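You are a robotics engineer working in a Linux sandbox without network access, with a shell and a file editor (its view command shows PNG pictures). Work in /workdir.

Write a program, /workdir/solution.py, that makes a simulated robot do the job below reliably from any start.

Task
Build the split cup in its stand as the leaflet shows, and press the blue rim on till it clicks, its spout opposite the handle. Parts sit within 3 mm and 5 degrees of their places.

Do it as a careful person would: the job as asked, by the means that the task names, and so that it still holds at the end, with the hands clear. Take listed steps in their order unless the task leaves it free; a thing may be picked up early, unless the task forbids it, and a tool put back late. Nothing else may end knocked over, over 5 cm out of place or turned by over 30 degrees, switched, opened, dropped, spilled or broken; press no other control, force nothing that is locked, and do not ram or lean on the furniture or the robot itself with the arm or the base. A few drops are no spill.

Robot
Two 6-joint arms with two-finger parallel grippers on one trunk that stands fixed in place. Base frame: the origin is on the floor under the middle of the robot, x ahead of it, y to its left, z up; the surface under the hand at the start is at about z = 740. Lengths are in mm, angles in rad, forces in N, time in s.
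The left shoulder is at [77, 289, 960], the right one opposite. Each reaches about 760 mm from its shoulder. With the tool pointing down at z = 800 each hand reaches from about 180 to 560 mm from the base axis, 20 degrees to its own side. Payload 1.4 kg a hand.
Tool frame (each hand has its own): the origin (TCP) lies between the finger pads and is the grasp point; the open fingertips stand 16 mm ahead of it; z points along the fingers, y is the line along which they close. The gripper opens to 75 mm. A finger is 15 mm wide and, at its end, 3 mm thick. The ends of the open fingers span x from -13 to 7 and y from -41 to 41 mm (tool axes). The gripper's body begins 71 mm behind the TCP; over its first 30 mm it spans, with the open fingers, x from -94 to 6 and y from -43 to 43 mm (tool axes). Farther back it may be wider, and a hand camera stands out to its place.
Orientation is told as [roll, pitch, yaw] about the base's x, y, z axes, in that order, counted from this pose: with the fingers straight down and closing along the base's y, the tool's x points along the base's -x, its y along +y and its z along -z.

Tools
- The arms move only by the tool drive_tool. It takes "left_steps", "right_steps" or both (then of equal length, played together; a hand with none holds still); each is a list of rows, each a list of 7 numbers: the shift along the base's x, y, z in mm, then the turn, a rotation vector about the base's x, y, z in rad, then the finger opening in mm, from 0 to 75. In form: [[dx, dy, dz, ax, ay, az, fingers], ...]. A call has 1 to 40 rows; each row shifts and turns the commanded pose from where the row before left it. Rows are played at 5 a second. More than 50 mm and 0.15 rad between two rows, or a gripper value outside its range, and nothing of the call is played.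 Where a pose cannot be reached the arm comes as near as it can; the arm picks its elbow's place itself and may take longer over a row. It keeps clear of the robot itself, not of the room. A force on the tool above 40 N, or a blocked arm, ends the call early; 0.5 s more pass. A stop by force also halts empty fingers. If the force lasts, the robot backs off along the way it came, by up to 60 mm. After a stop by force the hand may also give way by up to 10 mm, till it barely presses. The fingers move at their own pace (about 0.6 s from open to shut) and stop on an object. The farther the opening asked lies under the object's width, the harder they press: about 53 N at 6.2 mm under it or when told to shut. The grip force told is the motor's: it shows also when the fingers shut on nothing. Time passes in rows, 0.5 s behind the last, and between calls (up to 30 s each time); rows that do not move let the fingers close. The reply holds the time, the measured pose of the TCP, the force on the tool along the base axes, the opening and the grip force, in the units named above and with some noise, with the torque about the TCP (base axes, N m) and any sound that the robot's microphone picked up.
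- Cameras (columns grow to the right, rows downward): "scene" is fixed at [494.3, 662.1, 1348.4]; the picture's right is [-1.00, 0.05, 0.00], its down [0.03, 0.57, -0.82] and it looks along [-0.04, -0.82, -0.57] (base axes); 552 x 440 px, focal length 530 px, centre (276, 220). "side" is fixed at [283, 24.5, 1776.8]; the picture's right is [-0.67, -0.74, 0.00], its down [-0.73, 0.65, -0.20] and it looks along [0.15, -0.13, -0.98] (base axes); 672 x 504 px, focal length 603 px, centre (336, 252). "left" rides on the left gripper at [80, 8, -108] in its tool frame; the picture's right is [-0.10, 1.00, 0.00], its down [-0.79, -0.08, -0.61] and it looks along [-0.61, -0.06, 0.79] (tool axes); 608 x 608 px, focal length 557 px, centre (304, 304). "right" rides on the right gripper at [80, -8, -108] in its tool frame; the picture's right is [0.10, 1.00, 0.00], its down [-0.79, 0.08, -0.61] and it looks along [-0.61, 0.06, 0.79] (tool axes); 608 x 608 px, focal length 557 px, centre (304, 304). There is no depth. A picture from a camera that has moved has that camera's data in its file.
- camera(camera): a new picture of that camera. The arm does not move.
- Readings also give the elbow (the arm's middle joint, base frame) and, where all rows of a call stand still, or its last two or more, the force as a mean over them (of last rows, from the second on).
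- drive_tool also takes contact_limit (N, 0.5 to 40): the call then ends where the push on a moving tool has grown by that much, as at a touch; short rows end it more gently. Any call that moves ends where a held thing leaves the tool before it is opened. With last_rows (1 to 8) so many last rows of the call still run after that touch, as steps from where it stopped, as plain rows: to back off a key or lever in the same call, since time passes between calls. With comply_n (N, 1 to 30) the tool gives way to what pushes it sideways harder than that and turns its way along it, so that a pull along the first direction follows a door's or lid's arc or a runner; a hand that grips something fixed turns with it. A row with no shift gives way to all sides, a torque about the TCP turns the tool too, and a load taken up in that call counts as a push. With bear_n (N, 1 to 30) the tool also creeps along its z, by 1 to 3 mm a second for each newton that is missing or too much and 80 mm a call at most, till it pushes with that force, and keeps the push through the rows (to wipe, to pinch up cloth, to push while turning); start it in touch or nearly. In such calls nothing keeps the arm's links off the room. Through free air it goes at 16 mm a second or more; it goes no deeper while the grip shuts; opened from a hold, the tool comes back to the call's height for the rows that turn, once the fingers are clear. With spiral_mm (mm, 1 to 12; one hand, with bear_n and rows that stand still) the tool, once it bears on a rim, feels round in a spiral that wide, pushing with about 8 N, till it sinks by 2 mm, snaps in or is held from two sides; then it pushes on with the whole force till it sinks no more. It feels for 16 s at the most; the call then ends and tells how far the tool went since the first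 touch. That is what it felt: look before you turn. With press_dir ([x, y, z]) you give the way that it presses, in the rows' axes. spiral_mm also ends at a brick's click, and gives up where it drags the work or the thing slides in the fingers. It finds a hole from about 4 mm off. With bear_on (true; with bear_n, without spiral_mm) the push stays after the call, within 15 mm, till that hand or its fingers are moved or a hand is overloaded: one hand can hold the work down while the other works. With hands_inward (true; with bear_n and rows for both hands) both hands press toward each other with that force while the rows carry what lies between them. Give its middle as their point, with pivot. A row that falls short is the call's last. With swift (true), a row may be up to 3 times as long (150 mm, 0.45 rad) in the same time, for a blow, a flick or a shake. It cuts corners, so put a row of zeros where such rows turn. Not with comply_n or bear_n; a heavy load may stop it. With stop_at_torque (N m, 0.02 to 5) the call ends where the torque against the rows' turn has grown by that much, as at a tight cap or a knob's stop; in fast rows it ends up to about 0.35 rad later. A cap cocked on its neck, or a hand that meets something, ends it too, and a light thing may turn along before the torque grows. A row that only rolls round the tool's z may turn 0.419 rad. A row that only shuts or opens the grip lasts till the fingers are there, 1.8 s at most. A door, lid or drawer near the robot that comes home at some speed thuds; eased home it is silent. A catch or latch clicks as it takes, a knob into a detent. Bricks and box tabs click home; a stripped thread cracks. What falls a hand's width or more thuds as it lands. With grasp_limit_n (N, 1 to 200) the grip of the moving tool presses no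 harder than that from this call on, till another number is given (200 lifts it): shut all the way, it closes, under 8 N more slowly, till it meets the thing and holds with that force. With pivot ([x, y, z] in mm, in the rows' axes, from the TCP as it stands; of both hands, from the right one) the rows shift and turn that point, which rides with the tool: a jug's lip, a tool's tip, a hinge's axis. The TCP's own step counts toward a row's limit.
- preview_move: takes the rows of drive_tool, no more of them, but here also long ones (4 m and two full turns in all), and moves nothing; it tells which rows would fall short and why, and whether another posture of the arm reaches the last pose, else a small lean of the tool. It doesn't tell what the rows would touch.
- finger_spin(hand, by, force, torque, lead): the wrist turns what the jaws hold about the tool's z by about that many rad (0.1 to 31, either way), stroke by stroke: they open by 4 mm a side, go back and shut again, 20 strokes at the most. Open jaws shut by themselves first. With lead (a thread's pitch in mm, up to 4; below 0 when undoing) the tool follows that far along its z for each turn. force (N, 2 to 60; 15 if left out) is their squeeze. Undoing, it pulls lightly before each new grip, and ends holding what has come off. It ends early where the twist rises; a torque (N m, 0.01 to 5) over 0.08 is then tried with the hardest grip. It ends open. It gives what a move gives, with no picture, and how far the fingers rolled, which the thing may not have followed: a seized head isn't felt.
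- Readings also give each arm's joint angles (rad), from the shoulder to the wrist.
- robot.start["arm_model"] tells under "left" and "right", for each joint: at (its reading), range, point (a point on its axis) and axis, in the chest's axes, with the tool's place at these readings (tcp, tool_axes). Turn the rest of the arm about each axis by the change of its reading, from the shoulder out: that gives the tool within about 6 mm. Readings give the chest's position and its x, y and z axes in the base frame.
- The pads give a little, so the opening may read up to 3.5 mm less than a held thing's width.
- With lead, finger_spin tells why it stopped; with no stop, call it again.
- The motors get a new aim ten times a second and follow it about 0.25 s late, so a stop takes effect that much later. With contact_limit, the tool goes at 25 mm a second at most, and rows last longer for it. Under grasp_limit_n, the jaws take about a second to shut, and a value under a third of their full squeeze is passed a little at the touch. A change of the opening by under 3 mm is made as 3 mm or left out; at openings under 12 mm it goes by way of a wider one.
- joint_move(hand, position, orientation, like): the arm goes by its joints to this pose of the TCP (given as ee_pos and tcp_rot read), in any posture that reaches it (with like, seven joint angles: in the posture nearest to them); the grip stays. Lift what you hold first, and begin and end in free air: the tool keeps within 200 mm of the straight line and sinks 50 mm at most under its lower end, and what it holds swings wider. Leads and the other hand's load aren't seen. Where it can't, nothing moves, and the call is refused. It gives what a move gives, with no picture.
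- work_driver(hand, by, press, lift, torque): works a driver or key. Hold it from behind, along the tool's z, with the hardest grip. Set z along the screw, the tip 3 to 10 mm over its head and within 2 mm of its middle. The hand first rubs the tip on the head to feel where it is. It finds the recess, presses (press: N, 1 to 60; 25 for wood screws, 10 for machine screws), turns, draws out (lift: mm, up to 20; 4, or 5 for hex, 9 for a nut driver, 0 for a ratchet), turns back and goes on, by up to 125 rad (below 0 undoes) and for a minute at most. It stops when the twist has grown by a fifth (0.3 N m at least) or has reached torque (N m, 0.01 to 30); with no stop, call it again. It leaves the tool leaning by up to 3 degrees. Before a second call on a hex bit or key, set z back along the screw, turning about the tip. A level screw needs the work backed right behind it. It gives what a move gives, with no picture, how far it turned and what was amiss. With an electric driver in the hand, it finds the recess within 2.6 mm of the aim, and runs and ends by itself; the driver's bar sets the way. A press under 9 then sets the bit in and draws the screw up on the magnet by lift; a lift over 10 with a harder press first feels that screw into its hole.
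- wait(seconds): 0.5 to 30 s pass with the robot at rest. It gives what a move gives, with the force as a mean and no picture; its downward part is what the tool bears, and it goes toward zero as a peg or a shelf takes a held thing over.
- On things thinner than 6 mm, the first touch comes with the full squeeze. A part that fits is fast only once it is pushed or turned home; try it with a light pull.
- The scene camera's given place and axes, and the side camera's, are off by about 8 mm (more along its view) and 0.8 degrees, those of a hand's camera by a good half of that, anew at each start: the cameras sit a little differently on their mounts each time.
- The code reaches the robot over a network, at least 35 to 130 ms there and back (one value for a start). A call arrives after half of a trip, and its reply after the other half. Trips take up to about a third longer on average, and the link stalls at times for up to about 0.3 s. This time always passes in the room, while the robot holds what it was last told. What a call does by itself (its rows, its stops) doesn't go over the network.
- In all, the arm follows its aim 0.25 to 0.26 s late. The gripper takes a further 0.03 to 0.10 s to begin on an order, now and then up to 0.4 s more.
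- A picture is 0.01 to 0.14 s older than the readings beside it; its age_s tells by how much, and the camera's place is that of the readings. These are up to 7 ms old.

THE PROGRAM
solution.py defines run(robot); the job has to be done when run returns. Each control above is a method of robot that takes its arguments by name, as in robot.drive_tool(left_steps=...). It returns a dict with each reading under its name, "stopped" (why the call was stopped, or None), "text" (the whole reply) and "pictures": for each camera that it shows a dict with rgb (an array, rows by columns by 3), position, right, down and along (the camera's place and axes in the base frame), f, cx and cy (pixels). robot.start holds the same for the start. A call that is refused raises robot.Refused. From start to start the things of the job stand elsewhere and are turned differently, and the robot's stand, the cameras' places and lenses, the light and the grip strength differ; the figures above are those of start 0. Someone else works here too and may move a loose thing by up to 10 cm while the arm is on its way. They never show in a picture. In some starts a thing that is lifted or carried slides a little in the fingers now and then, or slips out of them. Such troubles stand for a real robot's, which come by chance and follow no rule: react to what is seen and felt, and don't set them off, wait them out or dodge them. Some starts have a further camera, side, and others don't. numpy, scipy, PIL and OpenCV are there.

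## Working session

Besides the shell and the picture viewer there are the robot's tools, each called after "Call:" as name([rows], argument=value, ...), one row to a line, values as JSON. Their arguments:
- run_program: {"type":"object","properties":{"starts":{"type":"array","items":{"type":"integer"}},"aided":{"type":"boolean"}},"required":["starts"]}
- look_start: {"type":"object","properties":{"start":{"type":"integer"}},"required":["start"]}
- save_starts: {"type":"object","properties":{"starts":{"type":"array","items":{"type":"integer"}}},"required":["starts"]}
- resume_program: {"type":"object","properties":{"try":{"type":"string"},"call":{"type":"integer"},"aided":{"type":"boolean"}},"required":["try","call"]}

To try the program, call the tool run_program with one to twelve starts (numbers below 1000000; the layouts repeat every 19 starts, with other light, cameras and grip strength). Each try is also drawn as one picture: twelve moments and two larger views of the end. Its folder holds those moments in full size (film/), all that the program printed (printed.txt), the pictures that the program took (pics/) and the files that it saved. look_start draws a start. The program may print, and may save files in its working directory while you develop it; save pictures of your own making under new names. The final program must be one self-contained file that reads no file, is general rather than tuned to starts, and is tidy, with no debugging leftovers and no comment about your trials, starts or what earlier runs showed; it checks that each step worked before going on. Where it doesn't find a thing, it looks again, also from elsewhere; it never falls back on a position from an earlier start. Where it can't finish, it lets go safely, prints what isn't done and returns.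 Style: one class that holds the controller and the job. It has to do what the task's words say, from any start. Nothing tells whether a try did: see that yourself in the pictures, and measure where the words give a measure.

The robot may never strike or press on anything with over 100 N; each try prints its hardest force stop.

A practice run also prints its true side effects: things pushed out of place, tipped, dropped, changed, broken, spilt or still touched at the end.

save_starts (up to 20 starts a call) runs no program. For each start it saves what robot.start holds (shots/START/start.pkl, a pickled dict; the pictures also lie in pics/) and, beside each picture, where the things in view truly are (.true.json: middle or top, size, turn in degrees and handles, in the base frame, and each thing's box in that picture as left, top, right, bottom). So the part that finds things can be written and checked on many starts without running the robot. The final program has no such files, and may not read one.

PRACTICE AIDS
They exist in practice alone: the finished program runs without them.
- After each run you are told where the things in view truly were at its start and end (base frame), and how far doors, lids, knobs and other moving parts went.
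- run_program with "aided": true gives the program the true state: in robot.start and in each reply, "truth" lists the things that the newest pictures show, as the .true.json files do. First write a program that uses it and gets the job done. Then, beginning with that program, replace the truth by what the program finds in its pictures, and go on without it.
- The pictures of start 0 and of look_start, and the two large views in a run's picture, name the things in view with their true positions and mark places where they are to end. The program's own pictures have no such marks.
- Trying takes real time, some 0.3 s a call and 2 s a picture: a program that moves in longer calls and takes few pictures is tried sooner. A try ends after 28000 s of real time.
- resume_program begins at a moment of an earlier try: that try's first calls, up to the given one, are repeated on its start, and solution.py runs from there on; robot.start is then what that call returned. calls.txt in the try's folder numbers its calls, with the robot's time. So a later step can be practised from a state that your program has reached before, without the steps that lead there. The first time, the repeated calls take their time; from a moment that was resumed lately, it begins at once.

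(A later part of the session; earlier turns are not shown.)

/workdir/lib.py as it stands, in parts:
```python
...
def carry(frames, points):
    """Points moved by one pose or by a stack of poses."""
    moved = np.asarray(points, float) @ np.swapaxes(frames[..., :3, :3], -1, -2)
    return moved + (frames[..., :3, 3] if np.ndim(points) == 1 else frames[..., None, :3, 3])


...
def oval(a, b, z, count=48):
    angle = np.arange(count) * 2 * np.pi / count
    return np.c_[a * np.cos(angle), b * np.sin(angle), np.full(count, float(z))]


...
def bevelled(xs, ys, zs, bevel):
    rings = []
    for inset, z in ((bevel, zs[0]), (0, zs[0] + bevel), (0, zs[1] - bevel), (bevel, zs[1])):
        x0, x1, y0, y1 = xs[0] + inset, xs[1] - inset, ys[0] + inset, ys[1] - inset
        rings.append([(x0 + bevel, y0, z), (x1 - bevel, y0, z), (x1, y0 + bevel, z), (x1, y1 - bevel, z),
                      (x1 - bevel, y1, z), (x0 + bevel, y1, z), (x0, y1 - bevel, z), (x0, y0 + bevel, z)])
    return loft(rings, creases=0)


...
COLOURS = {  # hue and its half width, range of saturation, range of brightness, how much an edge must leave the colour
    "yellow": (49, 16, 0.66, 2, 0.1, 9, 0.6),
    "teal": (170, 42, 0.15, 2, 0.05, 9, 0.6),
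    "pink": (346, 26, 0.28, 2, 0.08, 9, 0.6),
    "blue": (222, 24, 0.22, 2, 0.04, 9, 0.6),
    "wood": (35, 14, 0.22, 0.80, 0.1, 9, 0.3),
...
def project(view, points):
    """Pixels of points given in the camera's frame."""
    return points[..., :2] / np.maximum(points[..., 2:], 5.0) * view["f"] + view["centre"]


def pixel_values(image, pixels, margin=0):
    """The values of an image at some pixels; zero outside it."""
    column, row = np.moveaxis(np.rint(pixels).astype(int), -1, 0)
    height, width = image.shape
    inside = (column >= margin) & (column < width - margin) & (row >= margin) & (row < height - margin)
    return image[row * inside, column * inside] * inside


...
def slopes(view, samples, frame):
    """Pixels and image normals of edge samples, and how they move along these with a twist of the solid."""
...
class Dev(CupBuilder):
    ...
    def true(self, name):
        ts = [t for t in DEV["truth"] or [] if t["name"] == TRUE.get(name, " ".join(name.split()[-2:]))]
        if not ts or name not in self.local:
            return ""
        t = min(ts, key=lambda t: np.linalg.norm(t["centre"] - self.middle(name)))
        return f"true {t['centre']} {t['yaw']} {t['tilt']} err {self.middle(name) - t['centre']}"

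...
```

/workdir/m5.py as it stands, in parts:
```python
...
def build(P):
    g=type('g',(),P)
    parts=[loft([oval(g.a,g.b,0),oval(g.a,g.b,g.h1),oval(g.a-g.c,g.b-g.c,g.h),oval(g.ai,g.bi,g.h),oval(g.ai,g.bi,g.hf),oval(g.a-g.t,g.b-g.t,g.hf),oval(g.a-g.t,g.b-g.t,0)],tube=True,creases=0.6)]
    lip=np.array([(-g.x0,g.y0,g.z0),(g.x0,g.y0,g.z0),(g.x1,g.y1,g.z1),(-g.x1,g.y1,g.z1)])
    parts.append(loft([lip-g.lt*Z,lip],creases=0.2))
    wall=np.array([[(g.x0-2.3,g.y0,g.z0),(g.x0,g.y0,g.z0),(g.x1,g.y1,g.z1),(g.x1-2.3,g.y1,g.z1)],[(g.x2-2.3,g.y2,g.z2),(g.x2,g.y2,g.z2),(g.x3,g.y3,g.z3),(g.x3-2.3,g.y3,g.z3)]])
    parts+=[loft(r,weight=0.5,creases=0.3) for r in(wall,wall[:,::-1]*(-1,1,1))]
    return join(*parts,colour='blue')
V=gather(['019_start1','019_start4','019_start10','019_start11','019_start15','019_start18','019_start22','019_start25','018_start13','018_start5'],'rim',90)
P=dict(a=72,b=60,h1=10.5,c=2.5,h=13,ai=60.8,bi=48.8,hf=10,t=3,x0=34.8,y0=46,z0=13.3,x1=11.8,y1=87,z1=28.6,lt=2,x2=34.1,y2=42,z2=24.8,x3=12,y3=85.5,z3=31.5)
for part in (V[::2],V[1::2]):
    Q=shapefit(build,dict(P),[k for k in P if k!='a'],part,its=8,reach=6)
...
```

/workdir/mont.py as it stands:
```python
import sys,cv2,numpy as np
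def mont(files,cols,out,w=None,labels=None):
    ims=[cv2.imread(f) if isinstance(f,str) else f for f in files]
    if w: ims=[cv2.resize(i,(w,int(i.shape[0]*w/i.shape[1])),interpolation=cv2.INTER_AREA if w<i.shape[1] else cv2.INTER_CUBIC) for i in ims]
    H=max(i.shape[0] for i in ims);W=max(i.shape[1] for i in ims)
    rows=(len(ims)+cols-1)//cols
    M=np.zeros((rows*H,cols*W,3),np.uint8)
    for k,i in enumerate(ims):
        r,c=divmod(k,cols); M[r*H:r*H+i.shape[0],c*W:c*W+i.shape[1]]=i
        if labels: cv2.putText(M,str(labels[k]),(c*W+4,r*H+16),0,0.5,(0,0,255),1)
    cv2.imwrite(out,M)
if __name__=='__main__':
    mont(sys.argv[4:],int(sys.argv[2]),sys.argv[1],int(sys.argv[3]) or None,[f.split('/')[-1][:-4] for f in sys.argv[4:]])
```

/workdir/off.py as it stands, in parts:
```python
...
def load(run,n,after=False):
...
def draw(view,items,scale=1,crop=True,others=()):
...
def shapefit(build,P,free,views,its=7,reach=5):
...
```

View /workdir/v/m.png

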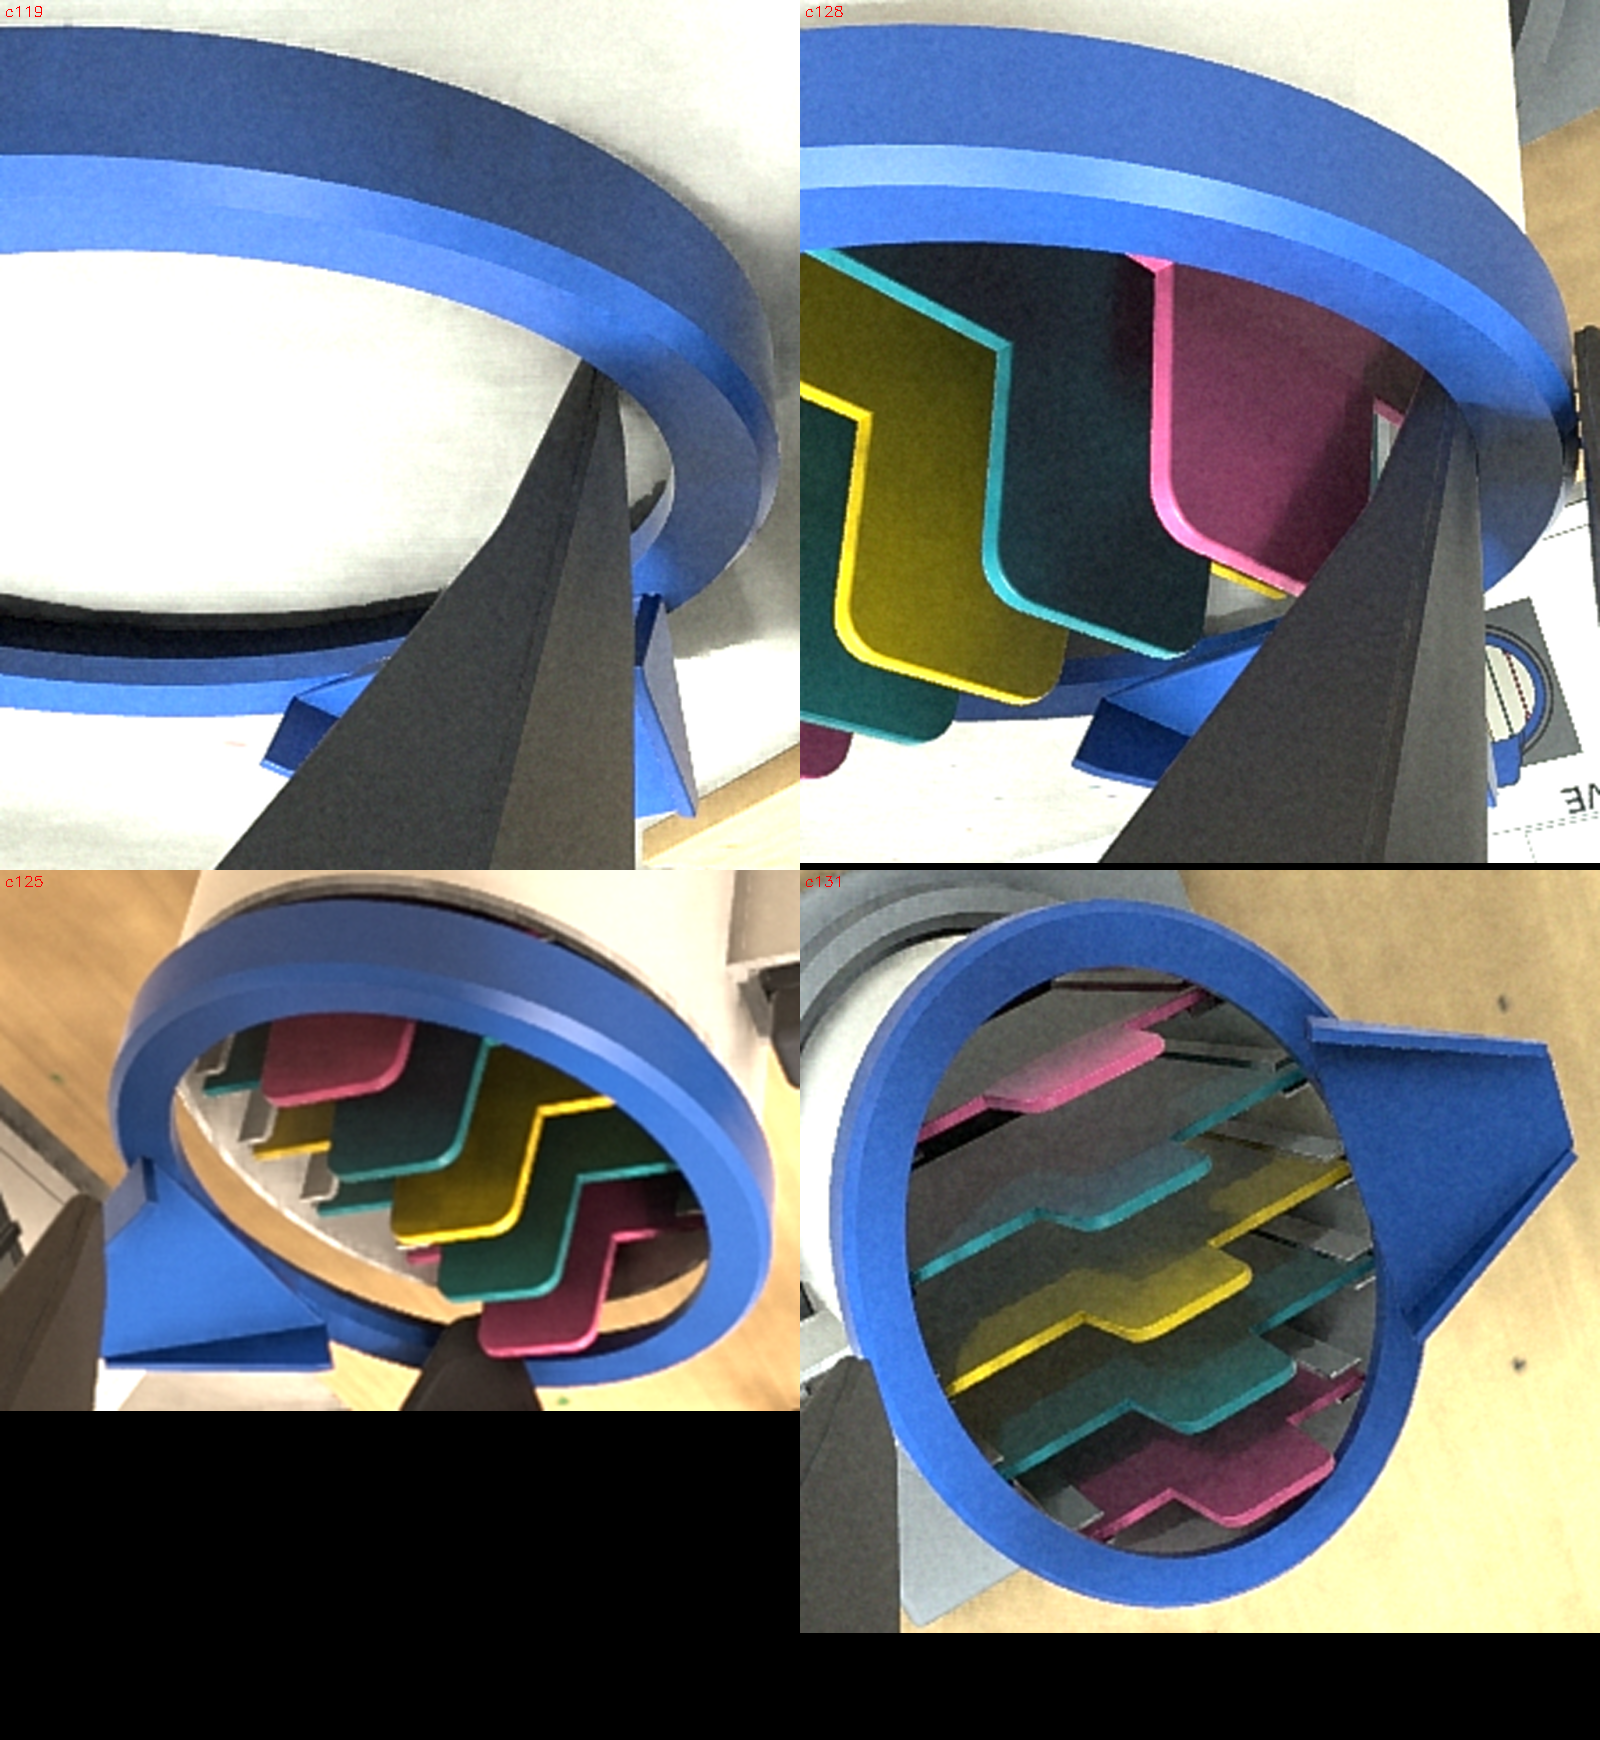

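```bash
cd /workdir && sed -i "s/if not os.path.basename(x).startswith('000'))\[n-1\]/if not os.path.basename(x).startswith('000')); f=sorted(f,key=lambda x:int(os.path.basename(x).split('_')[0]))[n-1]/" off.py && python m5.py && python mont.py v/m.png 3 520 v/c[0-5].png && echo ok
```

```text
111 views, sure 0.659 {'a': 72.0, 'b': 60.07, 'h1': 12.36, 'c': 0.01, 'h': 12.31, 'ai': 60.63, 'bi': 48.73, 'hf': 12.16, 't': 1.82, 'x0': 34.89, 'y0': 45.97, 'z0': 13.16, 'x1': 11.82, 'y1': 87.84, 'z1': 29.22, 'lt': 0.05, 'x2': 34.11, 'y2': 42.42, 'z2': 24.88, 'x3': 12.51, 'y3': 85.3, 'z3': 31.4}
111 views, sure 0.661 {'a': 72.0, 'b': 60.07, 'h1': 12.26, 'c': -0.01, 'h': 12.28, 'ai': 60.66, 'bi': 48.75, 'hf': 12.18, 't': 1.79, 'x0': 34.87, 'y0': 46.05, 'z0': 13.17, 'x1': 11.89, 'y1': 87.83, 'z1': 29.28, 'lt': 0.06, 'x2': 34.04, 'y2': 42.36, 'z2': 25.06, 'x3': 12.47, 'y3': 85.52, 'z3': 31.33}
ok
```

```bash
cd /workdir && python - <<'E'
s=open('m5.py').read()
a=s.index('for part in'); 
s=s[:a]+'''V=sorted(V,key=lambda v:np.linalg.norm(v['T'][:3,3]))
print([int(np.linalg.norm(v['T'][:3,3])) for v in V[::20]])
def b2(P): return build({**P,'h1':P['h']-P['d'],'hf':P['h']-P['e']})
P.update(d=2.2,e=3,c=2.2)
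part=V[::2]
Q=shapefit(b2,dict(P),[k for k in P if k not in('a','c','d','e','h1','hf','lt','t')],part,its=7,reach=5)
near=part[:70]
Q=shapefit(b2,Q,['c','d','e','h','ai','bi','t'],near,its=8,reach=2)
S=b2(Q)
for i,v in enumerate(near[:60:10]):
    cv2.imwrite(f'v/c{i}.png',draw(v,[(S,v['T'])],2,True,v['oth']))
'''
open('m5.py','w').write(s)
E
python m5.py && python mont.py v/m.png 3 520 v/c[0-5].png && echo ok
```

```text
[129, 163, 174, 183, 195, 205, 217, 301, 313, 388, 481, 639]
111 views, sure 0.583 {'a': 72.0, 'b': 59.47, 'h1': 10.5, 'c': 2.2, 'h': 14.07, 'ai': 61.2, 'bi': 49.37, 'hf': 10.0, 't': 3.0, 'x0': 34.85, 'y0': 45.49, 'z0': 12.91, 'x1': 11.73, 'y1': 86.75, 'z1': 28.91, 'lt': 2.0, 'x2': 34.26, 'y2': 41.94, 'z2': 24.58, 'x3': 12.51, 'y3': 84.63, 'z3': 30.77, 'd': 2.2, 'e': 3.0}
70 views, sure 0.594 {'a': 72.0, 'b': 59.47, 'h1': 10.5, 'c': 2.18, 'h': 13.76, 'ai': 61.12, 'bi': 49.33, 'hf': 10.0, 't': 2.4, 'x0': 34.85, 'y0': 45.49, 'z0': 12.91, 'x1': 11.73, 'y1': 86.75, 'z1': 28.91, 'lt': 2.0, 'x2': 34.26, 'y2': 41.94, 'z2': 24.58, 'x3': 12.51, 'y3': 84.63, 'z3': 30.77, 'd': 1.51, 'e': 2.53}
ok
```

View /workdir/v/m.png

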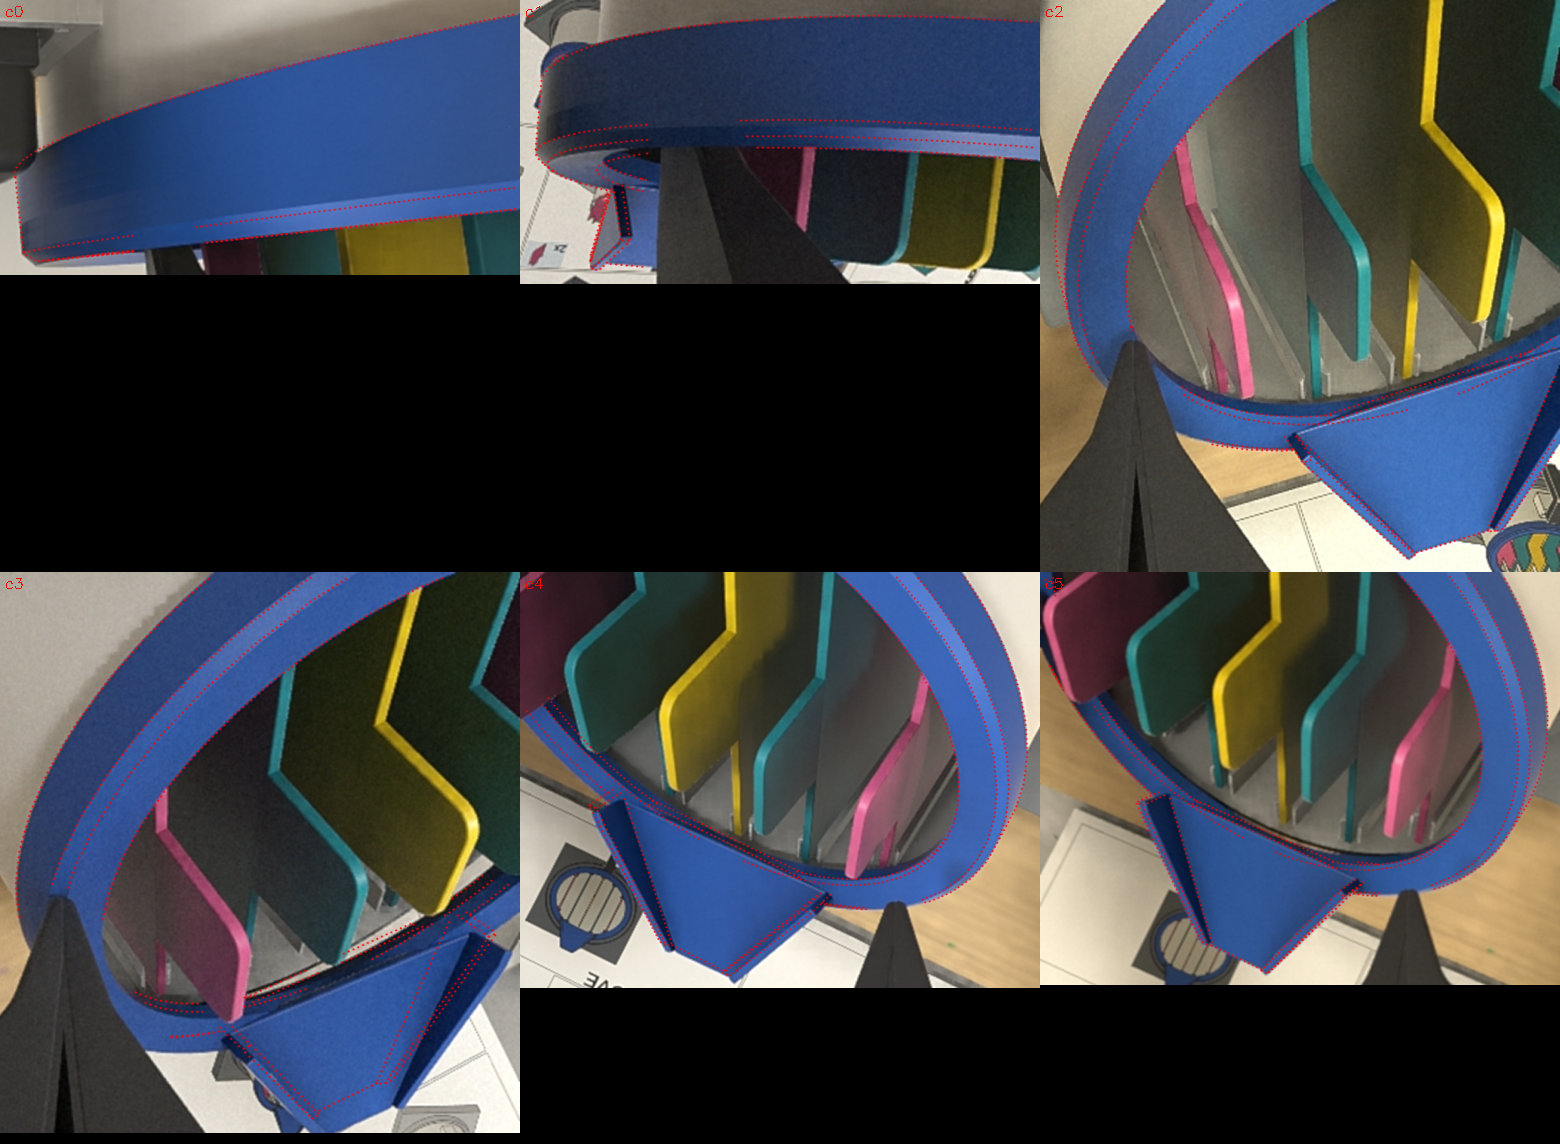

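```bash
cd /workdir && python - <<'E'
s=open('m5.py').read()
s=s.replace("creases=0.6)","creases=0)").replace("creases=0.2","creases=0").replace("creases=0.3","creases=0").replace("oval(g.a,g.b,0),","oval(g.a+g.k,g.b+g.k,0),").replace("dict(a=72,","dict(a=72,k=0,")
a=s.index('P.update'); 
s=s[:a]+'''part=V[10:190:3]
for c in (0.01,1.5,2.5,3.2):
    P.update(d=c,e=3,c=c)
    Q=shapefit(b2,dict(P),[k for k in P if k not in('a','c','d','e','h1','hf','lt','t')],part,its=9,reach=6)
Q=shapefit(b2,Q,[k for k in P if k not in('a','h1','hf','lt')],part,its=9,reach=3)
S=b2(Q); S['weights'][:,1]=1
for i,v in enumerate(part[:30:5]):
    cv2.imwrite(f'v/c{i}.png',draw(v,[(S,v['T'])],2,True,v['oth']))
'''
open('m5.py','w').write(s)
E
python m5.py && python mont.py v/m.png 3 520 v/c[0-5].png; grep -o '"name": "spout rim[^}]*' shots/0/pics/*side.true.json | head -2 | cut -c1-300; python -c "
import json,glob
for t in json.load(open(glob.glob('/workdir/shots/0/pics/*side*.true.json')[0])):
    print(t['name'],t.get('size'))"
```

```text
[129, 163, 174, 183, 195, 205, 217, 301, 313, 388, 481, 639]
60 views, sure 0.681 {'a': 72.0, 'k': -0.15, 'b': 59.75, 'h1': 10.5, 'c': 0.01, 'h': 11.92, 'ai': 60.69, 'bi': 47.99, 'hf': 10.0, 't': 3.0, 'x0': 35.15, 'y0': 45.19, 'z0': 12.62, 'x1': 11.71, 'y1': 86.77, 'z1': 29.43, 'lt': 2.0, 'x2': 34.01, 'y2': 42.74, 'z2': 24.68, 'x3': 12.53, 'y3': 84.84, 'z3': 31.25, 'd': 0.01, 'e': 3.0}
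60 views, sure 0.65 {'a': 72.0, 'k': -0.4, 'b': 59.19, 'h1': 10.5, 'c': 1.5, 'h': 12.01, 'ai': 60.9, 'bi': 47.1, 'hf': 10.0, 't': 3.0, 'x0': 35.05, 'y0': 44.26, 'z0': 12.69, 'x1': 11.61, 'y1': 85.13, 'z1': 28.83, 'lt': 2.0, 'x2': 34.04, 'y2': 42.11, 'z2': 24.37, 'x3': 12.49, 'y3': 83.08, 'z3': 30.65, 'd': 1.5, 'e': 3.0}
60 views, sure 0.699 {'a': 72.0, 'k': -0.18, 'b': 59.76, 'h1': 10.5, 'c': 2.5, 'h': 13.49, 'ai': 61.11, 'bi': 49.19, 'hf': 10.0, 't': 3.0, 'x0': 34.25, 'y0': 45.88, 'z0': 14.12, 'x1': 11.48, 'y1': 86.8, 'z1': 28.17, 'lt': 2.0, 'x2': 34.26, 'y2': 41.58, 'z2': 24.17, 'x3': 12.4, 'y3': 83.88, 'z3': 30.64, 'd': 2.5, 'e': 3.0}
60 views, sure 0.695 {'a': 72.0, 'k': -0.1, 'b': 60.09, 'h1': 10.5, 'c': 3.2, 'h': 12.96, 'ai': 60.92, 'bi': 49.04, 'hf': 10.0, 't': 3.0, 'x0': 34.11, 'y0': 46.02, 'z0': 13.11, 'x1': 11.57, 'y1': 86.94, 'z1': 27.1, 'lt': 2.0, 'x2': 34.27, 'y2': 41.38, 'z2': 23.47, 'x3': 12.39, 'y3': 84.06, 'z3': 29.64, 'd': 3.2, 'e': 3.0}
60 views, sure 0.723 {'a': 72.0, 'k': 0.01, 'b': 60.08, 'h1': 10.5, 'c': 0.9, 'h': 12.54, 'ai': 60.74, 'bi': 48.98, 'hf': 10.0, 't': 1.41, 'x0': 34.13, 'y0': 46.44, 'z0': 14.05, 'x1': 11.64, 'y1': 87.62, 'z1': 28.58, 'lt': 2.0, 'x2': 34.34, 'y2': 41.79, 'z2': 24.41, 'x3': 12.54, 'y3': 84.69, 'z3': 31.01, 'd': 1.04, 'e': 1.18}
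"name": "spout rim", "centre": [630.0, -241.0, 765.0], "size": [144.0, 146.0, 31.0], "yaw": 0.0, "tilt": 0, "foot_top_z": [749.0, 780.0], "box": [281, 92, 357, 163]Traceback (most recent call last):
  File "<string>", line 4, in <module>
    print(t['name'],t.get('size'))
          ~^^^^^^^^
TypeError: string indices must be integers, not 'str'
```

```bash
cd /workdir && python - <<'E'
s=open('m5.py').read()
a=s.index('part=V[10'); 
s=s[:a]+'''import off; off.GRAZING=0.0
import lib; lib.COLOURS['blue']=(222,24,0.22,2,0.04,9,1.0)
_o=off.outline2
def o2(v,S,T,oth,spacing):
    o=_o(v,S,T,oth,spacing=spacing); px,nm,_=slopes(v,o,T)
    m=np.zeros(v['free'].shape,np.uint8)
    for f in project(v,carry(T,S['faces'])): cv2.fillConvexPoly(m,np.rint(f).astype(np.int32),1)
    p=o['points']; inner_low=(p[:,2]<11.5)&((p[:,0]/71)**2+(p[:,1]/59)**2<1)
    k=(pixel_values(m,px+3*nm)==0)&~inner_low
    return {a:(x[k] if isinstance(x,np.ndarray) else x) for a,x in o.items()}
off.outline2=o2
part=V[:190:3]
for c in (1.5,3.0):
    P.update(d=c,e=3,c=c)
    Q=shapefit(b2,dict(P),[k for k in P if k not in('a','c','d','e','h1','hf','lt','t')],part,its=9,reach=8)
    Q=shapefit(b2,Q,[k for k in P if k not in('a','h1','hf','lt','e','t')],part,its=14,reach=5)
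S=b2(Q); S['weights'][:,1]=1
for i,v in enumerate(part[:30:5]):
    cv2.imwrite(f'v/c{i}.png',draw(v,[(S,v['T'])],2,True,v['oth']))
'''
open('m5.py','w').write(s)
E
python m5.py | sed "s/'//g" && python mont.py v/m.png 3 520 v/c[0-5].png
```

```text
[129, 163, 174, 183, 195, 205, 217, 301, 313, 388, 481, 639]
64 views, sure 0.794 {a: 72.0, k: -0.07, b: 59.91, h1: 10.5, c: 1.5, h: 12.61, ai: 60.78, bi: 48.78, hf: 10.0, t: 3.0, x0: 34.71, y0: 45.64, z0: 12.64, x1: 11.52, y1: 87.1, z1: 28.21, lt: 2.0, x2: 34.23, y2: 41.85, z2: 24.15, x3: 12.62, y3: 84.63, z3: 30.31, d: 1.5, e: 3.0}
64 views, sure 0.797 {a: 72.0, k: -0.03, b: 59.85, h1: 10.5, c: 0.8, h: 12.52, ai: 60.79, bi: 48.72, hf: 10.0, t: 3.0, x0: 34.79, y0: 45.65, z0: 13.07, x1: 11.52, y1: 87.1, z1: 28.65, lt: 2.0, x2: 34.27, y2: 41.98, z2: 24.37, x3: 12.63, y3: 84.77, z3: 30.69, d: 0.79, e: 3.0}
64 views, sure 0.776 {a: 72.0, k: -0.16, b: 59.82, h1: 10.5, c: 3.0, h: 12.78, ai: 60.83, bi: 48.66, hf: 10.0, t: 3.0, x0: 34.08, y0: 46.48, z0: 10.92, x1: 11.59, y1: 86.69, z1: 27.06, lt: 2.0, x2: 34.23, y2: 41.78, z2: 23.28, x3: 12.53, y3: 84.24, z3: 29.13, d: 3.0, e: 3.0}
64 views, sure 0.797 {a: 72.0, k: -0.07, b: 59.85, h1: 10.5, c: 0.74, h: 12.54, ai: 60.77, bi: 48.72, hf: 10.0, t: 3.0, x0: 34.77, y0: 45.64, z0: 13.01, x1: 11.53, y1: 87.12, z1: 28.73, lt: 2.0, x2: 34.27, y2: 41.99, z2: 24.41, x3: 12.6, y3: 84.75, z3: 30.82, d: 0.96, e: 3.0}
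```

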